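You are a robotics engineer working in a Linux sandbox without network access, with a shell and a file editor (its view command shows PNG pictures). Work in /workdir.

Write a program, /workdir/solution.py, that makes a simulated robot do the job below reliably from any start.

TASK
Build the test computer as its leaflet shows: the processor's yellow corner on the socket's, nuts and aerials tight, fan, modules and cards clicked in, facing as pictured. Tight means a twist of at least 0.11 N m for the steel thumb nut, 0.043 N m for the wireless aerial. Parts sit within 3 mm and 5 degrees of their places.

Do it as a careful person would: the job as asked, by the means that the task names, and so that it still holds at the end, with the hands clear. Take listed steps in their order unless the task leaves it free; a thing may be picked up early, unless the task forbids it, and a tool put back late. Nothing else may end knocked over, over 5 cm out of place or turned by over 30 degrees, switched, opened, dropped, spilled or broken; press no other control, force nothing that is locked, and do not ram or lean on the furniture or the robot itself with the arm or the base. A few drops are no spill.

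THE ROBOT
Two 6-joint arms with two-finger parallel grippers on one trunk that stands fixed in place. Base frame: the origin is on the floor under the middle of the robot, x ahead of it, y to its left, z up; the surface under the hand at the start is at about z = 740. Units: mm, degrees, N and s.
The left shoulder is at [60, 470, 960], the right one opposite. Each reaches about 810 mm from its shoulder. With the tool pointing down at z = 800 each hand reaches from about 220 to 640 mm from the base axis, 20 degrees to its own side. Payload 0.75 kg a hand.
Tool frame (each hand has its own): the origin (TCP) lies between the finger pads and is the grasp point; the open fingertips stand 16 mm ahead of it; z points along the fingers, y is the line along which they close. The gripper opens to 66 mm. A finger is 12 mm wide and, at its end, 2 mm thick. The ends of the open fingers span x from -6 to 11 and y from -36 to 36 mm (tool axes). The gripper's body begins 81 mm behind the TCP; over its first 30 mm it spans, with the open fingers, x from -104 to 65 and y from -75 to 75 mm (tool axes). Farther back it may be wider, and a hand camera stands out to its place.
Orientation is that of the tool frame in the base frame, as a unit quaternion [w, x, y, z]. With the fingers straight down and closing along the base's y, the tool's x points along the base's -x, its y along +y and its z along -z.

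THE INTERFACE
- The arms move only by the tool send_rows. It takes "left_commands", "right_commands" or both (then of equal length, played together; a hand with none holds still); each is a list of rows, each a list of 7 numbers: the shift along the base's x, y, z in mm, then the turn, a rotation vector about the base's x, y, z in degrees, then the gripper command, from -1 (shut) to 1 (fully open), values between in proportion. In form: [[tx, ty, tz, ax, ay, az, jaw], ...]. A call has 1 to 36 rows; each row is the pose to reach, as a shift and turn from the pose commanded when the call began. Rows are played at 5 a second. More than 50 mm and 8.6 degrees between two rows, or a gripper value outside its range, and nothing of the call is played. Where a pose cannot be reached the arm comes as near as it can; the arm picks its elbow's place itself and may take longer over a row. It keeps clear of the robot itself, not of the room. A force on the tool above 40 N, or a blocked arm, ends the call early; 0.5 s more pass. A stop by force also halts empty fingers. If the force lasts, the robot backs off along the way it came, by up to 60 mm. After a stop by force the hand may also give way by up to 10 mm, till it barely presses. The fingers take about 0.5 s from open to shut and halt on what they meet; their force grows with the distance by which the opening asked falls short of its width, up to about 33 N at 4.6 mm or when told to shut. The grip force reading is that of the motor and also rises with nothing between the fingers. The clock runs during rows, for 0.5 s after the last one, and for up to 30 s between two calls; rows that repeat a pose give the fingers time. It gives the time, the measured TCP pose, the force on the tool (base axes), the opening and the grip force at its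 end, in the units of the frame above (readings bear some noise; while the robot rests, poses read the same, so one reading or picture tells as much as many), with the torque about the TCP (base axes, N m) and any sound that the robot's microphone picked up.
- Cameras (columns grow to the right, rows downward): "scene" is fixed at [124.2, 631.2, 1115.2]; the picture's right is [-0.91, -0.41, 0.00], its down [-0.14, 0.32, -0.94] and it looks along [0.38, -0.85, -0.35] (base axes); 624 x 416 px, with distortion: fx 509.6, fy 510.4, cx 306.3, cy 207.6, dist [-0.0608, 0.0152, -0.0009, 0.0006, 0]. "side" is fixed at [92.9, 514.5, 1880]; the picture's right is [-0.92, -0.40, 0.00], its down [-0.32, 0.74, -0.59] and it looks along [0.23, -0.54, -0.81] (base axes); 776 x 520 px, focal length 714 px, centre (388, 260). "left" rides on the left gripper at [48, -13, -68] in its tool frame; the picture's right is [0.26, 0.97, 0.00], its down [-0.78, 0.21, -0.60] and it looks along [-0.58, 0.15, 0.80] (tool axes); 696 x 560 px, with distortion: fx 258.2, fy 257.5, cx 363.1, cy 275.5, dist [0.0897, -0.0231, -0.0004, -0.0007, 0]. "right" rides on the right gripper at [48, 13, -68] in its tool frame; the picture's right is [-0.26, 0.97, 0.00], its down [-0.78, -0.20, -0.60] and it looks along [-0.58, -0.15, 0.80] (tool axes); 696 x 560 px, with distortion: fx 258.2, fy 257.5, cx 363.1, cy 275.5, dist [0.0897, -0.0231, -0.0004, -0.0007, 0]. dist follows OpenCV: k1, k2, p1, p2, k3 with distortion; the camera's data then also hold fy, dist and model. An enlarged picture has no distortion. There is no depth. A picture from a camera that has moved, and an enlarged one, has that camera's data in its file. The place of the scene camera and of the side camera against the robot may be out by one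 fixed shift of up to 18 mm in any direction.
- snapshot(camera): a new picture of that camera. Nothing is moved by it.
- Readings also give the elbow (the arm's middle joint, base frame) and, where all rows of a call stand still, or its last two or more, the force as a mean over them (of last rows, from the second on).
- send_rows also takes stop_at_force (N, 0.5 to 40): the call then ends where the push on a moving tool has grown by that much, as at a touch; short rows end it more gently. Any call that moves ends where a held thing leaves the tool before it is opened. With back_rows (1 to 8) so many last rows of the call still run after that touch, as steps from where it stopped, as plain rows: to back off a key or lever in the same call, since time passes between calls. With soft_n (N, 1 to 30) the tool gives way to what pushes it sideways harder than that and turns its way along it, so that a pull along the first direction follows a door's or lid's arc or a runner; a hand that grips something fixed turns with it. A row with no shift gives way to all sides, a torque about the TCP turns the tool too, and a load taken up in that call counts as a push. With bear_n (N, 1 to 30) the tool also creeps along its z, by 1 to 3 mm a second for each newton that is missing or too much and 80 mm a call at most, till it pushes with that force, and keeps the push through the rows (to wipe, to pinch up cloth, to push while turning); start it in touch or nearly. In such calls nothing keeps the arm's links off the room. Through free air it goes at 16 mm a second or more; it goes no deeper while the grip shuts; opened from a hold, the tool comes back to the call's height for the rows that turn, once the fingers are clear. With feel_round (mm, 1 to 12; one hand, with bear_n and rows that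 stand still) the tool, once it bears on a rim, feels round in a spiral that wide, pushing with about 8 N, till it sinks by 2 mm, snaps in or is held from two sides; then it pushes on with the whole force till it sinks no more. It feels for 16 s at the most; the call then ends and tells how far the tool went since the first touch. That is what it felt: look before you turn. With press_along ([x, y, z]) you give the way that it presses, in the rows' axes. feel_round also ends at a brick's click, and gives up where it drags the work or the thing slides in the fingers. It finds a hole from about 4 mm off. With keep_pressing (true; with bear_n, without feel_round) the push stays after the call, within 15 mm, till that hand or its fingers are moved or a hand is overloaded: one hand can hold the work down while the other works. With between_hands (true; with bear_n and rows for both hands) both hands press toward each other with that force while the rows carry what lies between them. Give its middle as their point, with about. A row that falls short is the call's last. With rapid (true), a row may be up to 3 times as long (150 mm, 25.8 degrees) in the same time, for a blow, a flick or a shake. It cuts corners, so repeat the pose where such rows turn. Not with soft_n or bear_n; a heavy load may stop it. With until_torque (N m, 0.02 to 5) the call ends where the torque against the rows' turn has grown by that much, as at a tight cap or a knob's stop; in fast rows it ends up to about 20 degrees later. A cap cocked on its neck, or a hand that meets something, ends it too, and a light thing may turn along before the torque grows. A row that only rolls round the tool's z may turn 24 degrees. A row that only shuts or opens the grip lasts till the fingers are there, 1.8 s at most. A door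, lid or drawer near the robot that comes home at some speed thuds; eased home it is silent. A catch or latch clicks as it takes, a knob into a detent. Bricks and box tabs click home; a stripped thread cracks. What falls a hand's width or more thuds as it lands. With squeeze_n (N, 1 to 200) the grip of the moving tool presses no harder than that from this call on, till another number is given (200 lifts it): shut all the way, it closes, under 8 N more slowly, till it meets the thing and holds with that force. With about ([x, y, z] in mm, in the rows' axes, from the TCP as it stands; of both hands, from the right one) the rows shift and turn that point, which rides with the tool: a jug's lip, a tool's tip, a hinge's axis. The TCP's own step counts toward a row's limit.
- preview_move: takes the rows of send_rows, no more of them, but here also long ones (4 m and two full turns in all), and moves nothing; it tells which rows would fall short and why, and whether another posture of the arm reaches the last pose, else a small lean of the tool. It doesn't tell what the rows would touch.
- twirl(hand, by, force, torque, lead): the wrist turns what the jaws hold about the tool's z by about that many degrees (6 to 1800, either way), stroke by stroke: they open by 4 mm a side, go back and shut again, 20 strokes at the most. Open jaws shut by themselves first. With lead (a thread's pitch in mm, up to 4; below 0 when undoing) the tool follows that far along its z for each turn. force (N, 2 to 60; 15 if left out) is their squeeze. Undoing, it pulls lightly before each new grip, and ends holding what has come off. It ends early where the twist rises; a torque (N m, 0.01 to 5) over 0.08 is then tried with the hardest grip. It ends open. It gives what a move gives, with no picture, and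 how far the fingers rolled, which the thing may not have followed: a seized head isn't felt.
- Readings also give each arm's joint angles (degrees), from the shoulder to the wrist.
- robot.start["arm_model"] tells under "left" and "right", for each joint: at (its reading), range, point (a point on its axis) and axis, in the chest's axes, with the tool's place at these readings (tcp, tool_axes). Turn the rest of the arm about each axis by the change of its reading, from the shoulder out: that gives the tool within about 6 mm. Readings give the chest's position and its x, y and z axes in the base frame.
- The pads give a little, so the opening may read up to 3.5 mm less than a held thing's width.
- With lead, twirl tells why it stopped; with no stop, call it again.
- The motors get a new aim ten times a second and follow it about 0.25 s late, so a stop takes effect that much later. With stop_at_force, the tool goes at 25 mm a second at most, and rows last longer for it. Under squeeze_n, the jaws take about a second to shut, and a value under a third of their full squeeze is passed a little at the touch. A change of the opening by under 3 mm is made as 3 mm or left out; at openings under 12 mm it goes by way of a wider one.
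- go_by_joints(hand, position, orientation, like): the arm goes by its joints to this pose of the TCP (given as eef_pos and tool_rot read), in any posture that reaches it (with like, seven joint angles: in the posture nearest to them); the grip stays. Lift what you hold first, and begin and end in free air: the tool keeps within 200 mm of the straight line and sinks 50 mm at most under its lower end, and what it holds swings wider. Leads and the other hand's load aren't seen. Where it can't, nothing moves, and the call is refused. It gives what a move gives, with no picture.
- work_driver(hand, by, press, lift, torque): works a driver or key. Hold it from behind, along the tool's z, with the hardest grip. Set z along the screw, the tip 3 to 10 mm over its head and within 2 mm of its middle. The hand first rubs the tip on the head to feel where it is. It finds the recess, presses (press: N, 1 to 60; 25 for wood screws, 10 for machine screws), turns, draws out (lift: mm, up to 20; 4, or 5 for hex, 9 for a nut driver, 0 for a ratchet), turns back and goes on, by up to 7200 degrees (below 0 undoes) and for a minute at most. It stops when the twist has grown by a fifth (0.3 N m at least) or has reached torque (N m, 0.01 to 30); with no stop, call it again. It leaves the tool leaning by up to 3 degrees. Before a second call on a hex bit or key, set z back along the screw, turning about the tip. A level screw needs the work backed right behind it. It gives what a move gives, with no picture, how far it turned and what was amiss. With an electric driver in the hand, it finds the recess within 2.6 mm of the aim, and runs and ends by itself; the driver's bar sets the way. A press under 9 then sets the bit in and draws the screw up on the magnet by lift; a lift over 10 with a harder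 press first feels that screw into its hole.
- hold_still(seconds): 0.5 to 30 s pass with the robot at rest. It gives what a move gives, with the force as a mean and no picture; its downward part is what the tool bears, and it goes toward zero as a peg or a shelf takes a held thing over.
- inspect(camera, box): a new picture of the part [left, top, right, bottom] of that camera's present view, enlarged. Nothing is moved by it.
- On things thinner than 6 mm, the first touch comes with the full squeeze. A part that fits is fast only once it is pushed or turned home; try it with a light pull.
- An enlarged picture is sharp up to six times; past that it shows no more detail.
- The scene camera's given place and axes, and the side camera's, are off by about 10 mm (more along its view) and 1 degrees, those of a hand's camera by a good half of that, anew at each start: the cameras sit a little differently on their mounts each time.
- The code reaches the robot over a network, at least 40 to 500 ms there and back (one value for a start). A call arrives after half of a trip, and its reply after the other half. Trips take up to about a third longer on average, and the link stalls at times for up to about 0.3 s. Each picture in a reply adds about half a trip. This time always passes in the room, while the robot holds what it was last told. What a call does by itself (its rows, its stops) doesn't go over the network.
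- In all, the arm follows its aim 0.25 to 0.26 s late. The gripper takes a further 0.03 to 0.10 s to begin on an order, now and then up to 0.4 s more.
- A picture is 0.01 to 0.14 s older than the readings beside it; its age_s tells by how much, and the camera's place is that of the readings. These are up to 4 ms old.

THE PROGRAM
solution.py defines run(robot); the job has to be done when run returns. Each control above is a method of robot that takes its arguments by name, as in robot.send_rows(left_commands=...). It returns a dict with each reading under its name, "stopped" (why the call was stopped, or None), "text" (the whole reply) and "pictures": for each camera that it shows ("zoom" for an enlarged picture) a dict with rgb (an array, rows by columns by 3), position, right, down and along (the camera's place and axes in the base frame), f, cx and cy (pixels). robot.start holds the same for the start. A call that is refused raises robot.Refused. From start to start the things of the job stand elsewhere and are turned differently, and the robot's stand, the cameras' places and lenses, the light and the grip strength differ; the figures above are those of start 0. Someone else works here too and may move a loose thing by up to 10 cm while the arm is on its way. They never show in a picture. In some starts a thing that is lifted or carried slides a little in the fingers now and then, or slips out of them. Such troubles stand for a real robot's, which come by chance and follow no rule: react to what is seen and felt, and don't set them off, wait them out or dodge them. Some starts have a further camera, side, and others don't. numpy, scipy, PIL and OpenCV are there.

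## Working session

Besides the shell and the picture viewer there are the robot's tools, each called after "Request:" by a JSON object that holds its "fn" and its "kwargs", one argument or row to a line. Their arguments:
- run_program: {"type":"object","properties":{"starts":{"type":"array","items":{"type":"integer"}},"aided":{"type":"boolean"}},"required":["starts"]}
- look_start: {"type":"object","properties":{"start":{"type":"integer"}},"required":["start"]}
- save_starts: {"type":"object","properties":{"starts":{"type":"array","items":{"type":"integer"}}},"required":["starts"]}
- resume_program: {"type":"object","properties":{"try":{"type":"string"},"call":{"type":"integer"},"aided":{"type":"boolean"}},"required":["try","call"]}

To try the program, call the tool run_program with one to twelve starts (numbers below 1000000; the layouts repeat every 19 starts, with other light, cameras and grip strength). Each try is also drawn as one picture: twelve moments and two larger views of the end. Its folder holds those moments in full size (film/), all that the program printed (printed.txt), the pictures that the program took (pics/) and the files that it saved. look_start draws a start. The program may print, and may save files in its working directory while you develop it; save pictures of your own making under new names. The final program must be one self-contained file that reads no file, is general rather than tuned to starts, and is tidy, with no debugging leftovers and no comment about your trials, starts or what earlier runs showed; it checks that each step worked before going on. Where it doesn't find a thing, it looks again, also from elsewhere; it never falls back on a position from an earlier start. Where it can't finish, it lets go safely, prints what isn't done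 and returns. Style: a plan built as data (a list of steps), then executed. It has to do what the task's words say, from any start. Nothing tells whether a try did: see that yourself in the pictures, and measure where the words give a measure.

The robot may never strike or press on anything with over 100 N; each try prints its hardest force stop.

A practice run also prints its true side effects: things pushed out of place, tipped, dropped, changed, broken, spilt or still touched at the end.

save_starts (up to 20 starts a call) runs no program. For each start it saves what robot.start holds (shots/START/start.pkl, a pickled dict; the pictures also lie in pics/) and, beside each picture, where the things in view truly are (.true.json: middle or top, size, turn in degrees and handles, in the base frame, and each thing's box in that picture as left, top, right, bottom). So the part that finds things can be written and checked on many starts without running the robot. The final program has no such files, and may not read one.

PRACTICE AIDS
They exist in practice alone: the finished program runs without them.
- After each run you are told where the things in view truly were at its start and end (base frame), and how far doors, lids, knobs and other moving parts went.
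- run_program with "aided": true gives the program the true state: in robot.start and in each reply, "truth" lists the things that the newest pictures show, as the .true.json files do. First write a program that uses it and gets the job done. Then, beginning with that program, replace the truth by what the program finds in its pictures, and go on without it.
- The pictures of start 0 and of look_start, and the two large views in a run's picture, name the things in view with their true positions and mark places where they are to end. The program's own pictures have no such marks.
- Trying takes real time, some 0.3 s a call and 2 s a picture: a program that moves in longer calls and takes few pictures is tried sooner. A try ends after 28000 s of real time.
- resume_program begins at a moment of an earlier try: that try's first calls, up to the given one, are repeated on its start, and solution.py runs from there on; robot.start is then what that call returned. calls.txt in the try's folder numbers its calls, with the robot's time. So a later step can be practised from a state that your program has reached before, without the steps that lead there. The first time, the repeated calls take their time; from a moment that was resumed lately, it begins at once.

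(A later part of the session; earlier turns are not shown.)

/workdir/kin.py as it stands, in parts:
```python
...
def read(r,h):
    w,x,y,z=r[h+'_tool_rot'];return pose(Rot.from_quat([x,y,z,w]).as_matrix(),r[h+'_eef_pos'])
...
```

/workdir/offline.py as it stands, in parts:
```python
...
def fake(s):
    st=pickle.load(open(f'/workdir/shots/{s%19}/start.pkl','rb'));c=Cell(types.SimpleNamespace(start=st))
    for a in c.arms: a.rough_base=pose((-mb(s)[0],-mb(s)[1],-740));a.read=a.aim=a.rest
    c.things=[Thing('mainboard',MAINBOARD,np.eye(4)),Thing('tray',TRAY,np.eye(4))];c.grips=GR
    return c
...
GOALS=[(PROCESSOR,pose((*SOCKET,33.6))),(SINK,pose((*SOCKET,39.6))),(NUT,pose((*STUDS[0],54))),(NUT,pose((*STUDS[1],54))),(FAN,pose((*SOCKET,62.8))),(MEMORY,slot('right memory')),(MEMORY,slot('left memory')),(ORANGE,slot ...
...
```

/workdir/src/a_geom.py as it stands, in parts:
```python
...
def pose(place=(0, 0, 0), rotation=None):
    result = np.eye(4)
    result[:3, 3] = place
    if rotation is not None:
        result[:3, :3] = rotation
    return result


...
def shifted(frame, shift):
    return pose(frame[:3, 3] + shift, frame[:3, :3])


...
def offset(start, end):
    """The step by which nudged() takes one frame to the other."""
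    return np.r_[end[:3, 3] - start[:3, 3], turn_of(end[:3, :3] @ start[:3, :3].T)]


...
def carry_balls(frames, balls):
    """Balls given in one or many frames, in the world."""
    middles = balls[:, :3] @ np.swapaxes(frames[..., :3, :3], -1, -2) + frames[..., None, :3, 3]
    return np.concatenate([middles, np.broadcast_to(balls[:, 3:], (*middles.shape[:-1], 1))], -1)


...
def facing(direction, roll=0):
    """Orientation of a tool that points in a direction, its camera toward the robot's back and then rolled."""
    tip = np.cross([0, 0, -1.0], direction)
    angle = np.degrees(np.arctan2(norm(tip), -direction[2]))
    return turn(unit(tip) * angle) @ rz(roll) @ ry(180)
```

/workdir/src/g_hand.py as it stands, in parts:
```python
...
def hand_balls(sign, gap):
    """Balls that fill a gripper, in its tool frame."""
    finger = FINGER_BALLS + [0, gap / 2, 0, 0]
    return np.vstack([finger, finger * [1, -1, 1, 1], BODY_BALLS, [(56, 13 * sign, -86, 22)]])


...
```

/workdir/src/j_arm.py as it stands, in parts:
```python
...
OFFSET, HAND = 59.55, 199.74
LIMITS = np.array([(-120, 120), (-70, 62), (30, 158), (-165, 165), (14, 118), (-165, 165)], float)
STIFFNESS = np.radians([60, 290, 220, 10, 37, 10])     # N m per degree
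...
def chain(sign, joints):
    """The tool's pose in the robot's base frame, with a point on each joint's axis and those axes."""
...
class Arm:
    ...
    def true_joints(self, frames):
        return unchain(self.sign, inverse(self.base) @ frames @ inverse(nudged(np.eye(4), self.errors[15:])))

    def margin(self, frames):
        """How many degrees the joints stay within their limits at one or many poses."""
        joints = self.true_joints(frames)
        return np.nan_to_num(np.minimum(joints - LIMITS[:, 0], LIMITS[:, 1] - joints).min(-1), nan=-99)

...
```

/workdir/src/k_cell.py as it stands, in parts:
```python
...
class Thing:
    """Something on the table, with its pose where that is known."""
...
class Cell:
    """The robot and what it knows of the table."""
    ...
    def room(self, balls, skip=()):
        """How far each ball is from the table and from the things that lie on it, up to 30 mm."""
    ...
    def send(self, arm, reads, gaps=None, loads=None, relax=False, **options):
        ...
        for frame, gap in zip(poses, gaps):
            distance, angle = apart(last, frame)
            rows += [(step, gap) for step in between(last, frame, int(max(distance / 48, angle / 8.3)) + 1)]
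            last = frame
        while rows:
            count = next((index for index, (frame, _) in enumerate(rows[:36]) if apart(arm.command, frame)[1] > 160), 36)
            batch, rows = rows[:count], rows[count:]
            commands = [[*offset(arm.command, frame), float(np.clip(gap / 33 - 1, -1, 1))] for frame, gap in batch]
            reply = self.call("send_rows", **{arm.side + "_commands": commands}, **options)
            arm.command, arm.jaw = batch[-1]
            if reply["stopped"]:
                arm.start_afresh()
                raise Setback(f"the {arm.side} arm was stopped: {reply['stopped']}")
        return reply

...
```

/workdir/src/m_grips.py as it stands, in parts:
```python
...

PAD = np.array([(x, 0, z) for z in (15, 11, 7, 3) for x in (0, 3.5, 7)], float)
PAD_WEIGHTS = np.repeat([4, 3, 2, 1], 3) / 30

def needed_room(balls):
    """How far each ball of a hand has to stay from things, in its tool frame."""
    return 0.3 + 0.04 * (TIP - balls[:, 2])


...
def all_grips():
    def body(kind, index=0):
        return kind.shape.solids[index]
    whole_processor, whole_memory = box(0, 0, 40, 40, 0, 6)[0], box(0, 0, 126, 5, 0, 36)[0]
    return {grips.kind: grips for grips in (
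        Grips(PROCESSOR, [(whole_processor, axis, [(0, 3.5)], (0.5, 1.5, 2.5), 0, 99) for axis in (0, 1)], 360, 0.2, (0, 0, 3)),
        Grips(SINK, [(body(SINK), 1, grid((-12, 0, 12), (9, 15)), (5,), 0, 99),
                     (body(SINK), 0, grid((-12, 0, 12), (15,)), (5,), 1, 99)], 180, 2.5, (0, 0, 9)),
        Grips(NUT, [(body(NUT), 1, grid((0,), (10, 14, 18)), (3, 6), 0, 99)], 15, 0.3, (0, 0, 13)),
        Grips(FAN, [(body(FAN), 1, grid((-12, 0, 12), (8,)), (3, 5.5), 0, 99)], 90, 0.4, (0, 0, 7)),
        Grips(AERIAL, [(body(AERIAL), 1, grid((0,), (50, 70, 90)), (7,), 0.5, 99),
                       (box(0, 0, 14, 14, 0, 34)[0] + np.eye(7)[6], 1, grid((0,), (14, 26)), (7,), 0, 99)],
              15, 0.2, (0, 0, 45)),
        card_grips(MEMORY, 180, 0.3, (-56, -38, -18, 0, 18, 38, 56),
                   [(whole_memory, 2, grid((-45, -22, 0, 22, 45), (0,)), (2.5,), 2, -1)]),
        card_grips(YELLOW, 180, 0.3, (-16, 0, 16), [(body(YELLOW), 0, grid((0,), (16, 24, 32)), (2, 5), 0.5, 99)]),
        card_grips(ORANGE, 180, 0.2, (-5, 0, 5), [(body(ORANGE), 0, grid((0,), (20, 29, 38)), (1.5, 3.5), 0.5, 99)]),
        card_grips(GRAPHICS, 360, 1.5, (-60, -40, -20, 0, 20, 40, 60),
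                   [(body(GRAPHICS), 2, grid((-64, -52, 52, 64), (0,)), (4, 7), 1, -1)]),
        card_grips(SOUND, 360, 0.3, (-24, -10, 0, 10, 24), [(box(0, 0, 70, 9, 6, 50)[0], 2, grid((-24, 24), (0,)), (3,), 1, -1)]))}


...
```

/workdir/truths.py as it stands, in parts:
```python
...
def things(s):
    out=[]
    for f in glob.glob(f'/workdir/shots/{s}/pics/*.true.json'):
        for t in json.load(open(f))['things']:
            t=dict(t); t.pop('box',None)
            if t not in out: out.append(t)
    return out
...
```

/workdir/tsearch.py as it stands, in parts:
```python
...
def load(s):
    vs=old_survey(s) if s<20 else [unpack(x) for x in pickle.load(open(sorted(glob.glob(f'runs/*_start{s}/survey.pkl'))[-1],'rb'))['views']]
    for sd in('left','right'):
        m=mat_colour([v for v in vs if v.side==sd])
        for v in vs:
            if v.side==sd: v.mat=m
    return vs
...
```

```bash
cd /workdir && for f in dev.py offline.py tsearch.py solution.py mparts.py t.py; do echo "#### $f"; cat $f; done
```

```text
#### dev.py
import sys,pickle;sys.path[:0]=['/workdir/src','/workdir']
from d_fit import *
from vis import sheet
import b_shape
np.set_printoptions(precision=2,suppress=True,linewidth=170)
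def campose(c): return pose(c['position'],square(np.stack([c['right'],c['down'],c['along']],1)))
def draw(v,items,k=2,gain=1.3,crop=None):
    im=np.ascontiguousarray(cv2.resize((255*(v.rgb/255.)**(1/gain)).astype(np.uint8),None,fx=k,fy=k,interpolation=cv2.INTER_CUBIC));allp=[]
    for sh,X in items:
        P,_,_=sh.outline(carry(inverse(X),v.camera[:3,3]));u=(v.project(carry(X,P))+.5)*k-.5;allp.append(u)
        for p in u: cv2.circle(im,(int(p[0]*16),int(p[1]*16)),14,(255,0,255),-1,cv2.LINE_AA,4)
    if crop is not None:
        u=np.vstack(allp);c=(u.min(0)+u.max(0))/2;h=max((u.max(0)-u.min(0))*[.5,.625])*crop
        im=cv2.getRectSubPix(im,(int(2*min(h,900)),int(1.6*min(h,900))),(float(c[0]),float(c[1])))
    return im
def vortho(v,x0,x1,y0,y1,z,s):
    X,Y=np.meshgrid(x1-np.arange(int((x1-x0)*s))/s,y1-np.arange(int((y1-y0)*s))/s,indexing='ij')
    return sample(v.rgb,v.project(np.stack([X,Y,np.full_like(X,z)],-1)))
class Wire(Shape):
    def _add_box(self,*a):
        self._spread=lambda h:np.zeros(1);Shape._add_box(self,*a);del self._spread
def pfit(make,par,views,fixed=(),reach=3,rounds=(2,1.2,.8,.5,.3,.3),frames=None,freeposes=False,verbose=True):
    """fit shape parameters; frames: per-view pose of shape (free if freeposes)"""
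    par=dict(par);names=[k for k in par if k not in fixed]
    frames=frames or [np.eye(4)]*len(views)
    for sp in rounds:
        sh=make(par);pert=[make({**par,k:par[k]+.01}) for k in names];n=len(names)
        H=np.eye(n)*.05;g=np.zeros(n);st=[];keep=[]
        for vi,v in enumerate(views):
            X=frames[vi];e=Edges(v,sh,X,sp*2.5)
            if e.count<10: keep.append(None);continue
            way,w,J6=e.match(X,sp);w=w*e.weights/(1+(way/max(.6,.4*sp*e.scale))**2);eye=carry(inverse(X),v.camera[:3,3]);J=np.zeros((e.count,n))
            real=b_shape.hides;b_shape.hides=lambda s,e,p:np.zeros(len(p),bool)
            Q0=sh.outline(eye)[0];i0=cKDTree(Q0).query(e.points)[1]
            for j,p in enumerate(pert):
                Q=p.outline(eye)[0];i=i0 if len(Q)==len(Q0) else cKDTree(Q).query(e.points)[1]
                dq=Q[i]-e.points;dq[norm(dq,axis=1)>.05]=0
                J[:,j]=(J6[:,:3]*(dq@X[:3,:3].T)).sum(1)/.01
            b_shape.hides=real
            A=J.T@(J*w[:,None]);b=J.T@(w*way)
            if freeposes:
                C=np.linalg.inv(J6.T@(J6*w[:,None])+np.eye(6)*.01);B=J.T@(J6*w[:,None]);c=J6.T@(w*way);A=A-B@C@B.T;b=b-B@C@c;keep.append((C,B,c))
            H+=A;g+=b;st.append((w.sum()/e.weights.sum(),np.sqrt((w*way**2).sum()/w.sum())))
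        d=np.linalg.solve(H,g)
        for k,x in zip(names,d):par[k]+=x
        if freeposes:
            for vi,k in enumerate(keep):
                if k: frames[vi]=nudged(frames[vi],k[0]@(k[2]-k[1].T@d))
    sd=np.sqrt(np.diag(np.linalg.inv(H)))
    if verbose: print(np.mean(st,0),' '.join(f'{k}={par[k]:.2f}'+(f'(±{s:.1f})' if s>.15 else '') for k,s in zip(names,sd)))
    return par,frames
import glob
def old_survey(s):
    f=glob.glob(f'/workdir/runs/01[78]_start{s}/survey.pkl')[0];d=pickle.load(open(f,'rb'));out=[]
    for x in d['views']:
        v=View(x['picture'],pose((0,0,.6),rz(.1833))@x['camera']);v.free=np.unpackbits(x['free']).reshape(v.free.shape).astype(np.float32);v.side=x['side'];v.anchored=x['anchored'];out.append(v)
    return out
def mosaic(vs,z=12,s=1.,x=(-260,260),y=(-480,480)):
    X,Y=np.meshgrid(x[1]-np.arange(int((x[1]-x[0])*s))/s,y[1]-np.arange(int((y[1]-y[0])*s))/s,indexing='ij');P=np.stack([X,Y,np.full_like(X,z)],-1)
    best=np.zeros(X.shape);im=np.zeros(X.shape+(3,),np.uint8)
    for v in vs:
        u=v.project(P);d=v.camera[:3,3]-P;w=v.shows(u)*d[...,2]**2/(d**2).sum(-1)**1.5;m=w>best;im[m]=sample(v.rgb,u[m]) if m.any() else 0;best=np.maximum(best,w)
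    return im
SS=[4,5,7,10,11,13,15,19]

def halve(p): return dict(p,rgb=cv2.resize(p['rgb'],None,fx=.5,fy=.5,interpolation=cv2.INTER_AREA),f=p['f']/2,fy=p.get('fy',p['f'])/2,cx=p['cx']/2-.25,cy=p['cy']/2-.25)
def unpack(x,half=False):
    h,w=x['picture']['rgb'].shape[:2];v=View(halve(x['picture']) if half else x['picture'],x['camera']);v.free=np.unpackbits(x['free'])[:h*w].reshape(h,w)[::1+half,::1+half].astype(np.float32);v.side=x['side'];v.anchored=x['anchored'];return v
def gfit(make,par,groups,fixed=(),rounds=(1,.7,.5,.3,.2,.2),camsd=.15):
    """groups: list of [frame, views, others]; one free pose per group, small free image shift per view"""
    par=dict(par);names=[k for k in par if k not in fixed];n=len(names)
    for sp in rounds:
        sh=make(par,Wire);pert=[make({**par,k:par[k]+.01},Wire) for k in names];N=n+6*len(groups);H=np.eye(N)*.05;g=np.zeros(N);st=[]
        for gi,(X,views,*oth) in enumerate(groups):
          for v in views:
            e=Edges(v,sh,X,sp*2.5,*oth)
            if e.count<10: continue
            way,w,J6=e.match(X,sp);w=w*e.weights/(1+(way/max(.6,.4*sp*e.scale))**2);eye=carry(inverse(X),v.camera[:3,3]);J=np.zeros((e.count,N))
            real=b_shape.hides;b_shape.hides=lambda s,e,p:np.zeros(len(p),bool)
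            Q0=sh.outline(eye)[0];i0=cKDTree(Q0).query(e.points)[1]
            for j,p in enumerate(pert):
                Q=p.outline(eye)[0];i=i0 if len(Q)==len(Q0) else cKDTree(Q).query(e.points)[1]
                dq=Q[i]-e.points;dq[norm(dq,axis=1)>.05]=0
                J[:,j]=(J6[:,:3]*(dq@X[:3,:3].T)).sum(1)/.01
            b_shape.hides=real;J[:,n+6*gi:n+6*gi+6]=J6
            K=J6[:,:3];C=np.linalg.inv(K.T@(K*w[:,None])+np.eye(3)/camsd**2);B=J.T@(K*w[:,None])
            H+=J.T@(J*w[:,None])-B@C@B.T;g+=J.T@(w*way)-B@C@(K.T@(w*way));st.append((w.sum()/e.weights.sum(),np.sqrt((w*way**2).sum()/w.sum())))
        d=np.linalg.solve(H,g)
        for k,x in zip(names,d):par[k]+=x
        for gi,G in enumerate(groups): G[0]=nudged(G[0],d[n+6*gi:n+6*gi+6])
    sd=np.sqrt(np.diag(np.linalg.inv(H)))
    print(np.mean(st,0),' '.join(f'{k}={par[k]:.2f}'+(f'(±{s:.1f})' if s>.15 else '') for k,s in zip(names,sd)))
    return par
#### offline.py
from mparts import *
from m_grips import *
import time,types
def mb(s): return [t for t in truths.things(s%19) if 'mainboard' in t['name']][0]['centre'][:2]
def fake(s):
    st=pickle.load(open(f'/workdir/shots/{s%19}/start.pkl','rb'));c=Cell(types.SimpleNamespace(start=st))
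    for a in c.arms: a.rough_base=pose((-mb(s)[0],-mb(s)[1],-740));a.read=a.aim=a.rest
    c.things=[Thing('mainboard',MAINBOARD,np.eye(4)),Thing('tray',TRAY,np.eye(4))];c.grips=GR
    return c
t0=time.time();GR=all_grips()
def slot(k): x,y,a,b=SLOTS[k];return pose((x,y,SLOT_TOP-TAB),rz(0 if a>b else -90))
GOALS=[(PROCESSOR,pose((*SOCKET,33.6))),(SINK,pose((*SOCKET,39.6))),(NUT,pose((*STUDS[0],54))),(NUT,pose((*STUDS[1],54))),(FAN,pose((*SOCKET,62.8))),(MEMORY,slot('right memory')),(MEMORY,slot('left memory')),(ORANGE,slot('orange')),(YELLOW,slot('yellow')),(GRAPHICS,slot('graphics')),(SOUND,slot('sound')),(AERIAL,pose((*POSTS[0],48))),(AERIAL,pose((*POSTS[1],48)))]
if __name__=='__main__':
    print(time.time()-t0,{k.name:len(g.frames) for k,g in GR.items()})
    print(' '*14,*[f'{k.name[:7]:7s}' for k,_ in GOALS]);done=set()
    for s in range(19):
        if tuple(mb(s)) in done: continue
        done.add(tuple(mb(s)));c=fake(s);out=[]
        for k,X in GOALS:
            p=Thing(k.name,k.shape,None,k);o=[]
            for a in c.arms:
                co,T,g=hold_costs(c,a,p,X,20);ok=np.isfinite(co)&GR[k].pushes
                o.append(f'{np.degrees(np.arccos(-T[ok,2,2].min())):3.0f}' if ok.any() else '  -')
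            out.append('/'.join(o));p.frame=X if k is not NUT else shifted(X,[0,0,-11]);c.things.append(p)
        print(f'{s:2d}',f'{str([int(v) for v in mb(s)]):11s}',*out)
#### tsearch.py
from mparts import *
from l_survey import *
import time
TN={'processor':'processor','heat sink':'copper heat sink','thumb nut':'steel thumb nut','fan':'cooler fan','memory stick':'red memory stick','yellow module':'yellow power module','orange module':'orange drive module','graphics card':'graphics card','sound card':'blue sound card','aerial':'wireless aerial'}
LEAF=Shape([box(195+.7*z,10,20,430,z,z+27) for z in range(0,270,27)],spacing=25)
def load(s):
    vs=old_survey(s) if s<20 else [unpack(x) for x in pickle.load(open(sorted(glob.glob(f'runs/*_start{s}/survey.pkl'))[-1],'rb'))['views']]
    for sd in('left','right'):
        m=mat_colour([v for v in vs if v.side==sd])
        for v in vs:
            if v.side==sd: v.mat=m
    return vs
if __name__=='__main__':
  for s in map(int,sys.argv[1:]):
    vs=load(s);t0=time.time();S=Search(vs,[(MAINBOARD,np.eye(4)),(TRAY,np.eye(4))],[(MAINBOARD,np.eye(4),.4),(FLOOR,np.eye(4),.6),(LEAF,np.eye(4),.4)]);T=truth(s);out=[];ims=[]
    for k in KINDS:
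        if 1:
            q,X=S.find(k);S.take(k.shape,X);c=carry(X,k.shape.middle if k is not SINK else [0,0,15])
            t=min((t for t in T if t[0]==TN[k.name]),key=lambda t:norm(t[1]-c));tilt=np.degrees(np.arccos(X[2,2]))
            bad=norm(t[1]-c)>2.5 or abs(tilt-t[3])>5
            out.append(f"{k.name[:4]} {q:.2f}"+(f" BAD d={norm(t[1]-c):.0f} tilt {tilt:.0f}/{t[3]}" if bad else ''))
            ims.append(cv2.resize(draw(nearest_views(vs,c,1)[0],[(k.shape,X)],k=3,crop=1.4),(275,220)))
    print(s,f'{time.time()-t0:.0f}s',' | '.join(out));sheet(ims,7,name=f'/tmp/s{s}.png')
#### solution.py
import sys,pickle,time;sys.path[:0]=['/workdir/src','/workdir']
from l_survey import *
def pack(v): return dict(picture=v.picture,camera=v.camera,free=np.packbits(v.free>.5),side=v.arm.side,anchored=getattr(v,'anchored',0),read=v.read)
def run(robot):
    T=robot.start['truth'];T=T['things'] if isinstance(T,dict) else T
    cell=Cell(robot);vs=look_round(cell)
    pickle.dump(dict(views=[pack(v) for v in vs]),open('survey.pkl','wb'))
    import truths,os
    mb=[t for t in T if 'mainboard' in t['name']][0]['centre']
    s=[s for s in range(19) if all(any(t['name']==u['name'] and norm(np.subtract(t['centre'],u['centre']))<5 for u in truths.things(s)) for t in T if 'nut' in t['name'] or 'main' in t['name'] or 'sink' in t['name'])][0]
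    o=np.array([*mb[:2],740.]);out=[]
    targets=[(t['name'],np.array(t['centre'])-o,max(t['size'])/2+6) for t in truths.things(s) if not any(w in t['name'] for w in('board','leaflet','shorts')) and 'yaw' in t]
    targets+=[('board',np.array([x,y,35.]),r) for x,y,r in((36,37,45),(-24,37,20),(96,37,20),(-75,60,55),(30,-84,65),(-85,-127,20),(85,-127,20),(36,-31,70),(36,105,70))]
    for arm in cell.arms:
      for name,c,r in sorted(targets,key=lambda t:np.arctan2(t[1][0],-t[1][1]*arm.sign-150)):
        if (c[1]>0)!=(arm.side=='left'): continue
        fr=np.concatenate([viewpoints(cell,arm,c,d,(0,20,35,50),room=8).reshape(-1,4,4) for d in(200,240,290)]);seen=[]
        for i in range(4 if name!='board' else 2):
            if not len(fr): break
            eyes=(fr@arm.eye)[:,:3,3];d=unit(eyes-c)
            nov=cdist(d,np.array(seen)).min(1) if seen else 1-d[:,2]
            j=np.argmax(nov-.002*norm(eyes-c,axis=1)-.0002*effort(arm,fr));seen.append(d[j])
            try: cell.travel(arm,fr[j])
            except Setback as e: print(e);continue
            v=cell.look(arm);z=cell.zoom(v,c+r*np.vstack([np.eye(3),-np.eye(3)])*[1,1,.6])
            if z: out.append(dict(name=name,c=c,view=pack(v),zoom=pack(z)))
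      cell.go(arm,arm.rest)
    pickle.dump(out,open('close.pkl','wb'));print(s,len(out),round(time.process_time()))
#### mparts.py
"""parametric part models (dev)"""
from dev import *
def processor(p,S=Shape):
    l=p['lid']/2-p['in'];
    return S([box(0,0,p['w'],p['w'],0,p['sub'],'green'),box(0,0,p['lid'],p['lid'],p['sub'],p['h'],'white')],
      [patch(2,p['h'],[(-l,l),(-l+p['tri'],l),(-l,l-p['tri'])],'yellow')],spacing=2.5)
def sink(p,S=Shape):
    return S([box(0,0,p['l'],p['w'],0,p['hf'],'copper'),box(0,0,p['sl'],p['sw'],p['s0'],p['s1'],'steel')]+[r for a in(-1,1) for b in(-1,1) for r in(rod(a*p['px'],b*p['py'],p['pd'],p['hf'],p['pc'],'dark'),rod(a*p['px'],b*p['py'],p['pd2'],p['pc'],p['h'],'dark',p['pd']))],
      [patch(2,p['s1'],ring(a*p['hx'],0,p['hd'])) for a in(-1,1)],spacing=3)
def fan(p,S=Shape):
    w=p['w']
    return S([box(0,0,w,w,0,p['h'],'white')],[patch(2,p['h'],ring(0,0,p['d']),'dark')]+[patch(2,p['h'],ring(a*p['hx'],b*p['hx'],p['hd'])) for a in(-1,1) for b in(-1,1)],spacing=2.5)
def nut(p,S=Shape):
    return S([rod(0,0,p['d'],p['c'],p['h'],'steel'),rod(0,0,p['cd'],0,p['c'],'steel')],[patch(2,p['h'],ring(0,0,p['hd'])),patch(2,0,ring(0,0,p['hd2']),side=-1)],spacing=2)
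def aerial(p,S=Shape):
    return S([rod(0,0,p['d3'],p['b2'],p['t'],'dark',p['d2']),rod(0,0,p['d'],0,p['r0'],'dark'),rod(0,0,p['d'],p['r0'],p['r1'],'gold'),rod(0,0,p['d'],p['r1'],p['b'],'dark'),rod(0,0,p['d2'],p['b'],p['b2'],'dark',p['d']),rod(0,0,p['d4'],p['t'],p['h'],'dark',p['d3'])],spacing=3)
def card(colour,marks=lambda p:[],rounding=0,spacing=2.5):
    def make(p,S=Shape):
        return S([box(0,p['by'],p['l'],p['t'],p['tab'],p['h'],colour),box(p['tx'],0,p['tl'],p['tt'],0,p['tab'],'gold')],marks(p),spacing=spacing,rounding=rounding)
    return make
memory=card('red',lambda p:[patch(1,s*p['t']/2,[(-p['a'],p['z1']),(-p['b'],p['z0']),(p['b'],p['z0']),(p['a'],p['z1'])],side=s) for s in(-1,1)],spacing=3)
yellow=card('yellow',rounding=1.2);orange=card('orange',rounding=1.2)
graphics=card('dark',lambda p:[patch(1,p['by']-p['t']/2,ring(a*p['fx'],p['fz'],p['fd']),side=-1) for a in(-1,1)]+[patch(2,p['h'],oblong(p['sx'],p['sy'],p['sl'],p['sw']),'lime')],spacing=3.5)
sound=card('blue',lambda p:[patch(2,p['h'],ring(p['dx']+k*p['dd'],p['dy'],p['d']),c) for k,c in((-1,'lime'),(0,None),(1,'white'))])
MAKE=dict(processor=processor,sink=sink,fan=fan,nut=nut,aerial=aerial,memory=memory,yellow=yellow,orange=orange,graphics=graphics,sound=sound)
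C=dict(by=0,tab=6,tx=0,tt=1.6)
PAR=dict(processor=dict(w=40,sub=1.6,lid=36,h=6,tri=12,**{'in':.5}),
 sink=dict(l=54,w=54,hf=23,sl=140,sw=17.5,s0=1,s1=3.5,px=20,py=20,pd=4,h=30,pc=29,pd2=2,hx=60,hd=6.5),
 fan=dict(w=52,h=15,d=46,hx=20,hd=4.6),nut=dict(d=15.7,c=3.5,h=24,cd=10.5,hd=5.5,hd2=7),
 aerial=dict(d=14,r0=28,r1=31,b=36,b2=42,d2=11,d3=9,t=99,d4=6,h=102),
 memory=dict(C,l=133,t=7,h=36,tl=127,a=24,b=16,z0=23,z1=35),yellow=dict(C,l=54,t=14,h=40,tl=49),orange=dict(C,l=28,t=9,h=46,tl=23),
 graphics=dict(C,l=150,t=18,h=64,tl=86,fx=33,fz=35,fd=46,sx=0,sy=0,sl=100,sw=7),sound=dict(C,l=70,t=9,h=50,tl=23,dx=0,dd=15,dy=-1,d=6.5))
import os
if os.path.exists('/workdir/data/partpar.pkl'):
    for k,v in pickle.load(open('/workdir/data/partpar.pkl','rb')).items(): PAR[k].update(v)
import truths
def truth(s):
    T=truths.things(s%19);mb=[t for t in T if 'mainboard' in t['name']][0];o=np.array([*mb['centre'][:2],740.])
    return [(t['name'],np.array(t['centre'])-o,t['yaw'],t['tilt'],t['size']) for t in T]
#### t.py
from tsearch import *
def leaf(p): return Wire([box(0,0,p['t'],p['w'],0,p['h'],'white')],spacing=10)
ims=[]
for s,(x,y,yaw) in {4:(270,28,-1),5:(306,0,3),19:(311,4,-9),13:(299,6,0)}.items():
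    vs=old_survey(s);sh=leaf(dict(t=1,w=420,h=297));X=pose((x,y,0),rz(yaw))@pose((-96,0,0),ry(27))
    X2,sup,_=fit(sh,X,vs,(8,5,3,2,1));print(s,sup,(inverse(pose((x,y,0),rz(yaw)))@X2)[:3,3],turn_of(inverse(pose((x,y,0),rz(yaw)))@X2))
    ims+=[draw(v,[(sh,X2)],k=1) for v in sorted(vs,key=lambda v:-v.shows(v.project(carry(X2,sh.edges[:,0]))).sum())[:2]]
sheet(ims,4,w=460)
```

View /workdir/start0/pics/000_side.png

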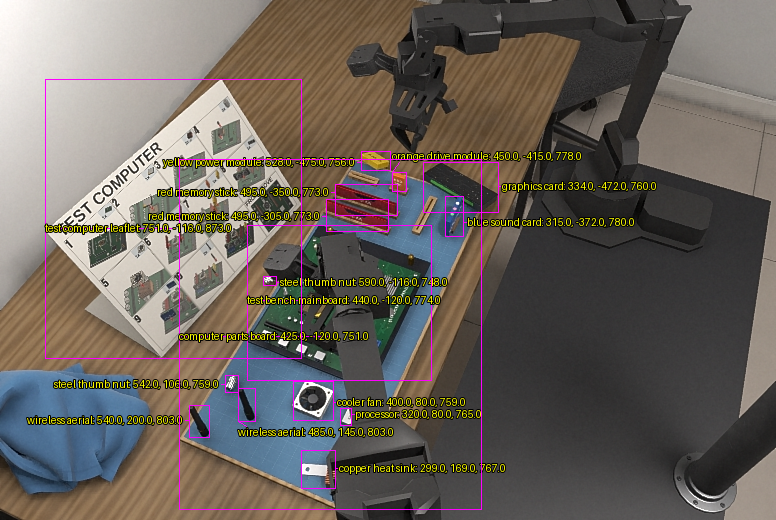

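```bash
cd /workdir && ls runs/018_start23 && head -20 runs/018_start23/calls.txt && wc -l runs/018_start23/calls.txt && cat truths.py && ./py -c "
import truths
for t in truths.things(0): print({k:v for k,v in t.items() if k not in('box',)})
"
```

```text
calls.txt
close.pkl
film
film.png
pics
printed.txt
solution.py
survey.pkl
1 4.2 s send_rows
2 8.8 s send_rows
3 13.8 s send_rows
4 14.2 s snapshot
5 18.2 s send_rows
6 18.6 s snapshot
7 23.0 s send_rows
8 23.4 s snapshot
9 29.6 s send_rows
10 30.0 s snapshot
11 33.6 s send_rows
12 34.0 s snapshot
13 39.9 s send_rows
14 40.3 s snapshot
15 44.1 s send_rows
16 44.5 s snapshot
17 47.8 s send_rows
18 48.2 s snapshot
19 51.2 s send_rows
20 51.6 s snapshot
288 runs/018_start23/calls.txt
import json,glob,sys
def things(s):
    out=[]
    for f in glob.glob(f'/workdir/shots/{s}/pics/*.true.json'):
        for t in json.load(open(f))['things']:
            t=dict(t); t.pop('box',None)
            if t not in out: out.append(t)
    return out
if __name__=='__main__':
    import collections
    by=collections.defaultdict(list)
    for s in range(19):
        for t in things(s): by[t['name']].append((s,t))
    for n,l in by.items():
        print('==',n,set(tuple(t['size']) for s,t in l), set(k for s,t in l for k in t))
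        print('; '.join(f"{s}:{int(t['centre'][0])},{int(t['centre'][1])},{int(t['centre'][2])} y{int(t['yaw'])} t{t['tilt']}" for s,t in l))
{'name': 'processor', 'centre': [320.0, 80.0, 765.0], 'size': [40.0, 40.0, 6.0], 'yaw': -90.0, 'tilt': 0, 'foot_top_z': [762.0, 767.0]}
{'name': 'copper heat sink', 'centre': [299.0, 169.0, 767.0], 'size': [54.0, 140.0, 30.0], 'yaw': -71.0, 'tilt': 0, 'foot_top_z': [752.0, 782.0]}
{'name': 'steel thumb nut', 'centre': [542.0, 106.0, 759.0], 'size': [16.0, 16.0, 24.0], 'yaw': -170.0, 'tilt': 90, 'foot_top_z': [749.0, 770.0]}
{'name': 'steel thumb nut', 'centre': [590.0, -116.0, 748.0], 'size': [16.0, 16.0, 24.0], 'yaw': -131.0, 'tilt': 90, 'foot_top_z': [740.0, 756.0]}
{'name': 'cooler fan', 'centre': [400.0, 80.0, 759.0], 'size': [52.0, 52.0, 15.0], 'yaw': -90.0, 'tilt': 0, 'foot_top_z': [752.0, 767.0]}
{'name': 'red memory stick', 'centre': [495.0, -305.0, 773.0], 'size': [7.0, 133.0, 36.0], 'yaw': -90.0, 'tilt': 0, 'foot_top_z': [755.0, 791.0]}
{'name': 'red memory stick', 'centre': [495.0, -350.0, 773.0], 'size': [7.0, 133.0, 36.0], 'yaw': -90.0, 'tilt': 0, 'foot_top_z': [755.0, 791.0]}
{'name': 'yellow power module', 'centre': [528.0, -475.0, 756.0], 'size': [14.0, 54.0, 40.0], 'yaw': -90.0, 'tilt': 70, 'foot_top_z': [738.0, 773.0]}
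{'name': 'orange drive module', 'centre': [450.0, -415.0, 778.0], 'size': [9.0, 28.0, 46.0], 'yaw': -90.0, 'tilt': 0, 'foot_top_z': [755.0, 801.0]}
{'name': 'graphics card', 'centre': [334.0, -472.0, 760.0], 'size': [150.0, 18.0, 64.0], 'yaw': 162.0, 'tilt': 78, 'foot_top_z': [739.0, 780.0]}
{'name': 'blue sound card', 'centre': [315.0, -372.0, 780.0], 'size': [70.0, 9.0, 50.0], 'yaw': -90.0, 'tilt': 0, 'foot_top_z': [755.0, 805.0]}
{'name': 'wireless aerial', 'centre': [540.0, 200.0, 803.0], 'size': [14.0, 14.0, 102.0], 'yaw': -90.0, 'tilt': 0, 'foot_top_z': [752.0, 854.0]}
{'name': 'wireless aerial', 'centre': [485.0, 145.0, 803.0], 'size': [14.0, 14.0, 102.0], 'yaw': -90.0, 'tilt': 0, 'foot_top_z': [752.0, 854.0]}
{'name': 'test bench mainboard', 'centre': [440.0, -120.0, 774.0], 'size': [290.0, 240.0, 43.0], 'yaw': -90.0, 'tilt': 0, 'foot_top_z': [752.0, 795.0]}
{'name': 'computer parts board', 'centre': [425.0, -120.0, 751.0], 'size': [690.0, 300.0, 22.0], 'yaw': -90.0, 'tilt': 0, 'foot_top_z': [740.0, 762.0]}
{'name': 'test computer leaflet', 'centre': [751.0, -116.0, 873.0], 'size': [420.0, 193.0, 265.0], 'yaw': -99.0, 'tilt': 0, 'foot_top_z': [740.0, 1005.0]}
```

```bash
cd /workdir && cp -r src bak_src_2 && cat > t.py <<'E'
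from offline import *
for s,gi in((3,0),(13,0),(6,8)):
    c=fake(s)
    for k,X in GOALS[:gi]: c.things.append(Thing(k.name,k.shape,X if k is not NUT else shifted(X,[0,0,-11]),k))
    k,X=GOALS[gi];G=GR[k]
    for a in c.arms:
        T=(X@G.alike[:,None]@G.frames).reshape(-1,4,4);W=np.tile(G.widths,len(G.alike));m=a.margin(T);m2=a.margin(pose((0,0,20))@T);tilt=np.degrees(np.arccos(-T[:,2,2]))
        ok=(np.minimum(m,m2)>1.5)&(tilt<95)
        print(s,a.side,'tilts in set',np.unique(tilt.round()),'reach',np.unique(tilt[ok].round()))
        for t in np.unique(tilt[ok].round())[:3]:
            best=None
            for i in np.nonzero(ok&(tilt.round()==t))[0]:
                b=hand_balls(a.sign,W[i]+6);sl=c.room(carry_balls(T[i],b))-needed_room(b)
                if best is None or sl.min()>best[0]: best=(sl.min(),b[sl.argmin()],carry_balls(T[i],b)[sl.argmin()])
            print('   ',t,best)
E
./py t.py; ls data pics | head -40
```

```text
3 left tilts in set [  0.  10.  20.  30.  40.  50.  60.  70.  80.  90. 100. 110. 120. 130. 140. 150. 160. 170. 180.] reach [40. 50. 60.]
    40.0 (np.float64(-0.048005143062913036), array([ 7.4 , 24.33, 14.8 ,  1.27]), array([60.33, 40.44, 35.13,  1.27]))
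    50.0 (np.float64(-0.5890379913152836), array([ 7.4 , 24.33, 14.8 ,  1.27]), array([32.95, 61.33, 34.56,  1.27]))
    60.0 (np.float64(-11.911478282744437), array([ 56., -13., -86.,  22.]), array([ 23.  , 151.15,  42.38,  22.  ]))
3 right tilts in set [  0.  10.  20.  30.  40.  50.  60.  70.  80.  90. 100. 110. 120. 130. 140. 150. 160. 170. 180.] reach []
13 left tilts in set [  0.  10.  20.  30.  40.  50.  60.  70.  80.  90. 100. 110. 120. 130. 140. 150. 160. 170. 180.] reach []
13 right tilts in set [  0.  10.  20.  30.  40.  50.  60.  70.  80.  90. 100. 110. 120. 130. 140. 150. 160. 170. 180.] reach []
6 left tilts in set [  0.  10.  20.  30.  40.  50.  60.  70.  80.  90. 100. 110. 120. 130. 140. 150. 160. 170. 180.] reach []
6 right tilts in set [  0.  10.  20.  30.  40.  50.  60.  70.  80.  90. 100. 110. 120. 130. 140. 150. 160. 170. 180.] reach [50.]
    50.0 (np.float64(7.870610959602544), array([ 20.13,  24.67, -34.99,   9.96]), array([  5.55, -59.28,  77.78,   9.96]))
data:
board0.pkl
boardpar.pkl
colours.pkl
feat.pkl
feat0.pkl
feat9.pkl
featB.pkl
featS.pkl
fing0.pkl
fing9.pkl
finglines.pkl
fitted.pkl
fric327.pkl
fric348.pkl
hand0.pkl
hand1.pkl
hand9.pkl
loc.pkl
partpar.pkl
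parts0.pkl
parts2.pkl
ramp.pkl
ts0.pkl
ts1.pkl
ts2.pkl

pics:
```

```bash
cd /workdir && ./py -c "
import pickle
st=pickle.load(open('shots/0/start.pkl','rb'))
for j in st['arm_model']['right']['joints'] if isinstance(st['arm_model']['right'],dict) and 'joints' in st['arm_model']['right'] else [st['arm_model']['right']]: print(j)
"; cat kin.py; ls runs
```

```text
{'at': [29.53, -0.23, 0.0, 90.03, 0.0, 91.05, 29.35], 'range': [[-175.0, 175.0], [-104.0, 70.0], [0.0, 0.0], [2.0, 178.0], [-175.0, 175.0], [-105.0, 126.0], [-175.0, 175.0]], 'point': [[60.0, -470.0, -48.0], [60.0, -470.0, 0.0], [60.0, -470.0, 0.0], [110.8, -441.2, 300.2], [284.8, -342.7, 300.9], [371.8, -293.4, 301.3], [370.4, -294.2, 196.5]], 'axis': [[0.0, 0.0, 1.0], [-0.4928, 0.8701, 0.0], [0.0, 0.0, 0.0], [-0.4928, 0.8701, 0.0], [0.8701, 0.4928, 0.0034], [-0.4928, 0.8701, -0.0001], [-0.0129, -0.0074, -0.9999]], 'slides': [False, False, False, False, False, False, False], 'tcp': [369.3, -294.9, 101.5], 'tool_axes': [[-0.9999, -0.0022, 0.0121], [-0.0023, 1.0, -0.0073], [-0.0121, -0.0074, -0.9999]]}
import numpy as np
from scipy.spatial.transform import Rotation as Rot
def Rz(a):
    c,s=np.cos(np.radians(a)),np.sin(np.radians(a));return np.array([[c,-s,0],[s,c,0],[0,0,1.]])
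def Ry(a):
    c,s=np.cos(np.radians(a)),np.sin(np.radians(a));return np.array([[c,0,s],[0,1.,0],[-s,0,c]])
def Rx(a):
    c,s=np.cos(np.radians(a)),np.sin(np.radians(a));return np.array([[1.,0,0],[0,c,-s],[0,s,c]])
def pose(R=None,p=(0,0,0)):
    T=np.eye(4)
    if R is not None:T[:3,:3]=R
    T[:3,3]=p;return T
def inv(T): return pose(T[:3,:3].T,-T[:3,:3].T@T[:3,3])
SG={'left':-1,'right':1}
def fk(h,q):
    s=SG[h];q=[q[i] for i in (0,1,3,4,5,6)] if len(q)==7 else q
    R=Rz(s*q[0])@Ry(q[1]);p=np.array([60,-s*470,960.])+R@[60,0,300]
    R=R@Ry(q[2]);p=p+R@[0,0,300]
    R=R@Rz(s*q[3])@Ry(q[4])@Rz(s*q[5]);return pose(R,p+R@[0,0,200])
def read(r,h):
    w,x,y,z=r[h+'_tool_rot'];return pose(Rot.from_quat([x,y,z,w]).as_matrix(),r[h+'_eef_pos'])
def quat(R):
    x,y,z,w=Rot.from_matrix(R).as_quat();return [w,x,y,z]
def rv(R): return np.degrees(Rot.from_matrix(R).as_rotvec())
def down(yaw=0,tilt=0,az=0):
    return Rz(az)@Ry(-tilt)@Rz(yaw-az)@Ry(180)
LIM=np.array([[-175,175],[-104,70],[2,178],[-175,175],[-105,126],[-175,175.]])
def ik(h,T):
    s=SG[h];w=T[:3,3]-200*T[:3,2]-[60,-s*470,960];r=np.hypot(w[0],w[1]);d=np.linalg.norm(w);a=np.hypot(60,300)
    if d>a+299:return []
    q1=np.degrees(np.arctan2(w[1],w[0]));up=np.degrees(np.arctan2(r,w[2])-np.arccos((a*a+d*d-9e4)/(2*a*d)))
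    el=180-np.degrees(np.arccos((a*a+9e4-d*d)/(600*a)));q2=up-11.31;q4=el+11.31
    M=(Rz(q1)@Ry(q2+q4)).T@T[:3,:3];out=[]
    for k in (1,-1):
        q=np.array([s*q1,q2,q4,s*np.degrees(np.arctan2(k*M[1,2],k*M[0,2])),k*np.degrees(np.arccos(np.clip(M[2,2],-1,1))),s*np.degrees(np.arctan2(k*M[2,1],-k*M[2,0]))])
        if (q>LIM[:,0]).all() and (q<LIM[:,1]).all():out.append(q)
    return out
002_start0
003_start0
004_start0
005_start0
006_start0
007_start0
007_start2
008_start0
008_start2
009_start0
009_start9
010_start0
011_start0
011_start3
012_start13
013_start13
014_start13
015_start13
016_start0
017_start10
017_start11
017_start13
017_start15
017_start19
017_start4
017_start5
017_start7
018_start23
018_start24
018_start26
018_start34
```

```bash
cd /workdir && cat > solution.py <<'E'
import sys,pickle,time;sys.path[:0]=['/workdir/src','/workdir']
from m_grips import *
def run(robot):
    cell=Cell(robot);L,R=cell.arms
    def now(a): return chain(a.sign,a.read)[0]
    def pv(**k):
        try: return robot.preview_move(**{s+'_commands':[[*offset(now(dict(left=L,right=R)[s]),T),g/33-1]] for s,(T,g) in k.items()})['text'][:260].replace('\n',' ')
        except Exception as e: return 'EXC '+str(e)[:200]
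    for sh,el in((62,30),(65,30),(67,30),(69,30),(66,22),(68,16),(69.8,12),(72,30)):
        print(sh,el,pv(right=(chain(1,[30,sh,el,0,60,30])[0],66)))
    for w in(3,8,-20,120,124):
        print('wrist',w,pv(right=(chain(1,[30,20,90,0,w,30])[0],66)))
    for d in(120,80,50,30,15,0):
        A=pose((350,d/2,950),facing(rx(-45)@[0,0,-1.],0));B=pose((350,-d/2,950),facing(rx(45)@[0,0,-1.],0))
        print('V',d,pv(left=(A,20),right=(B,20)))
    for d in(60,30,10,-10):
        A=pose((350,d/2,950),facing(rx(-80)@[0,0,-1.],0));B=pose((350,-d/2,950),facing(rx(80)@[0,0,-1.],90))
        print('opp',d,pv(left=(A,20),right=(B,20)))
E
```

```text
(no output)
```

Request:
{"fn": "run_program", "kwargs": {
  "starts": [0]
}}

```text
start 0: the program ran to its end; ended at 2 s after 23 calls; force stops 0; side effects: none; picture: runs/019_start0/film.png
truly, at the start (base frame, mm): processor middle [320.0, 80.0, 765.0], turned -90.0 degrees; copper heat sink middle [299.0, 169.0, 767.0], turned -71.0 degrees; steel thumb nut middle [542.0, 106.0, 759.0], turned -170.0 degrees; steel thumb nut middle [590.0, -116.0, 748.0], turned -131.0 degrees; cooler fan middle [400.0, 80.0, 759.0], turned -90.0 degrees; red memory stick middle [495.0, -305.0, 773.0], turned -90.0 degrees; red memory stick middle [495.0, -350.0, 773.0], turned -90.0 degrees; yellow power module middle [528.0, -475.0, 756.0], turned -90.0 degrees; orange drive module middle [450.0, -415.0, 778.0], turned -90.0 degrees; graphics card middle [334.0, -472.0, 760.0], turned 162.0 degrees; blue sound card middle [315.0, -372.0, 780.0], turned -90.0 degrees; wireless aerial middle [540.0, 200.0, 803.0], turned -90.0 degrees; wireless aerial middle [485.0, 145.0, 803.0], turned -90.0 degrees; test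 bench mainboard middle [440.0, -120.0, 774.0], turned -90.0 degrees; computer parts board middle [425.0, -120.0, 751.0], turned -90.0 degrees; test computer leaflet middle [751.0, -116.0, 873.0], turned -99.0 degrees
truly, at the end (base frame, mm): processor middle [320.0, 80.0, 765.0], turned -90.0 degrees; copper heat sink middle [299.0, 169.0, 767.0], turned -71.0 degrees; steel thumb nut middle [542.0, 106.0, 759.0], turned -170.0 degrees; steel thumb nut middle [590.0, -116.0, 748.0], turned -131.0 degrees; cooler fan middle [400.0, 80.0, 759.0], turned -90.0 degrees; red memory stick middle [495.0, -305.0, 773.0], turned -90.0 degrees; red memory stick middle [495.0, -350.0, 773.0], turned -90.0 degrees; yellow power module middle [528.0, -475.0, 756.0], turned -90.0 degrees; orange drive module middle [450.0, -415.0, 778.0], turned -90.0 degrees; graphics card middle [334.0, -472.0, 760.0], turned 162.0 degrees; blue sound card middle [315.0, -372.0, 780.0], turned -90.0 degrees; wireless aerial middle [540.0, 200.0, 803.0], turned -90.0 degrees; wireless aerial middle [485.0, 145.0, 803.0], turned -90.0 degrees; test bench mainboard middle [440.0, -120.0, 774.0], turned -90.0 degrees; computer parts board middle [425.0, -120.0, 751.0], turned -90.0 degrees; test computer leaflet middle [751.0, -116.0, 873.0], turned -99.0 degrees
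62 30 every row is in reach
65 30 every row is in reach
67 30 every row is in reach
69 30 every row is in reach
66 22 every row is in reach
68 16 every row is in reach
69.8 12 every row is in reach
72 30 every row is in reach
wrist 3 every row is in reach
wrist 8 every row is in reach
wrist -20 every row is in reach
wrist 120 every row is in reach
wrist 124 every row is in reach
V 120 every row is in reach
V 80 every row is in reach
V 50 every row is in reach
V 30 every row is in reach
V 15 every row is in reach
V 0 every row is in reach
opp 60 every row is in reach
opp 30 every row is in reach
opp 10 every row is in reach
opp -10 every row is in reach
```

```bash
cd /workdir && python3 - <<'E'
import re
p='src/j_arm.py';s=open(p).read()
s=s.replace("(-70, 62), (30, 158), (-165, 165), (14, 118)","(-70, 68.5), (23, 158), (-165, 165), (14, 121)")
s=s.replace("""        joints = self.true_joints(frames)
        return np.nan_to_num(np.minimum(joints - LIMITS[:, 0], LIMITS[:, 1] - joints).min(-1), nan=-99)""",
"""        joints, errors = self.true_joints(frames), self.errors[6:12]
        low, high = LIMITS[:, 0] + np.maximum(errors, 0), LIMITS[:, 1] + np.minimum(errors, 0)
        return np.nan_to_num(np.minimum(joints - low, high - joints).min(-1), nan=-99)""")
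open(p,'w').write(s)
p='src/m_grips.py';s=open(p).read()
s=s.replace("""PAD = np.array([(x, 0, z) for z in (15, 11, 7, 3) for x in (0, 3.5, 7)], float)
PAD_WEIGHTS = np.repeat([4, 3, 2, 1], 3) / 30""","""PAD = np.array([(x, 0, z) for z in (15.7, 14, 11, 7, 3) for x in (-1, 2, 5, 8)], float)
PAD_WEIGHTS = np.repeat([3, 3, 2, 1, 1], 4) / 40""")
s=s.replace("(0.5, 1.5, 2.5), 0, 99)","(-0.5, 0.5, 1.5, 2.2), 0, 99)")
open(p,'w').write(s)
E
./py offline.py
```

```text
0.844935417175293 {'processor': 576, 'heat sink': 620, 'thumb nut': 432, 'fan': 432, 'aerial': 342, 'memory stick': 1184, 'yellow module': 864, 'orange module': 864, 'graphics card': 1162, 'sound card': 848}
               process heat si thumb n thumb n fan     memory  memory  orange  yellow  graphic sound c aerial  aerial 
 0 [440, -120]  40/  0  40/  0  20/  0  40/ 10  40/  0   -/  0  20/ 10   -/  0   -/  0  10/  0   0/  0  60/  0   -/  0
 1 [490, -70]    -/ 20  40/ 20  20/  0  40/ 30  40/ 20   -/  0  10/ 50   -/  0   -/  0  10/  0   0/  0  50/  0   -/  0
 2 [440, -20]   10/ 20  10/ 20   0/ 10  20/ 30  10/ 20  40/  0   0/  -  30/  0   -/  0   0/  0   0/  0  30/  0  60/  0
 3 [490, -20]   30/ 40  20/ 30  10/ 10  30/ 40  20/ 30   -/ 10   0/  -   -/  0   -/ 10   0/ 10   0/ 10  40/  0   -/ 10
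 5 [440, -70]   20/ 10  20/  0  10/  0  30/ 20  20/  0   -/  0   0/ 30   -/  0   -/  0   0/  0   0/  0  50/  0   -/  0
 6 [490, 80]     0/  -   0/  -   0/ 40  10/  -   0/  -  10/  -   0/  -  20/ 20   -/ 40   0/ 40   0/  -  10/  0  40/ 20
 9 [440, 80]     0/  -   0/  -   0/ 30   0/  -   0/ 50   0/ 30   0/  -  10/  0  20/ 20   0/ 30   0/ 30   0/  0  30/ 10
10 [490, 30]    10/  -  10/  -   0/ 30  20/ 60  10/ 50  30/ 30   0/  -  30/  0   -/ 20   0/ 20   0/ 20  20/  0  60/ 20
13 [540, -70]    -/ 40   -/ 30  30/ 10   -/ 40   -/ 30   -/ 10  30/  -   -/  0   -/ 10  20/ 10   0/ 10  60/  0   -/ 10
```

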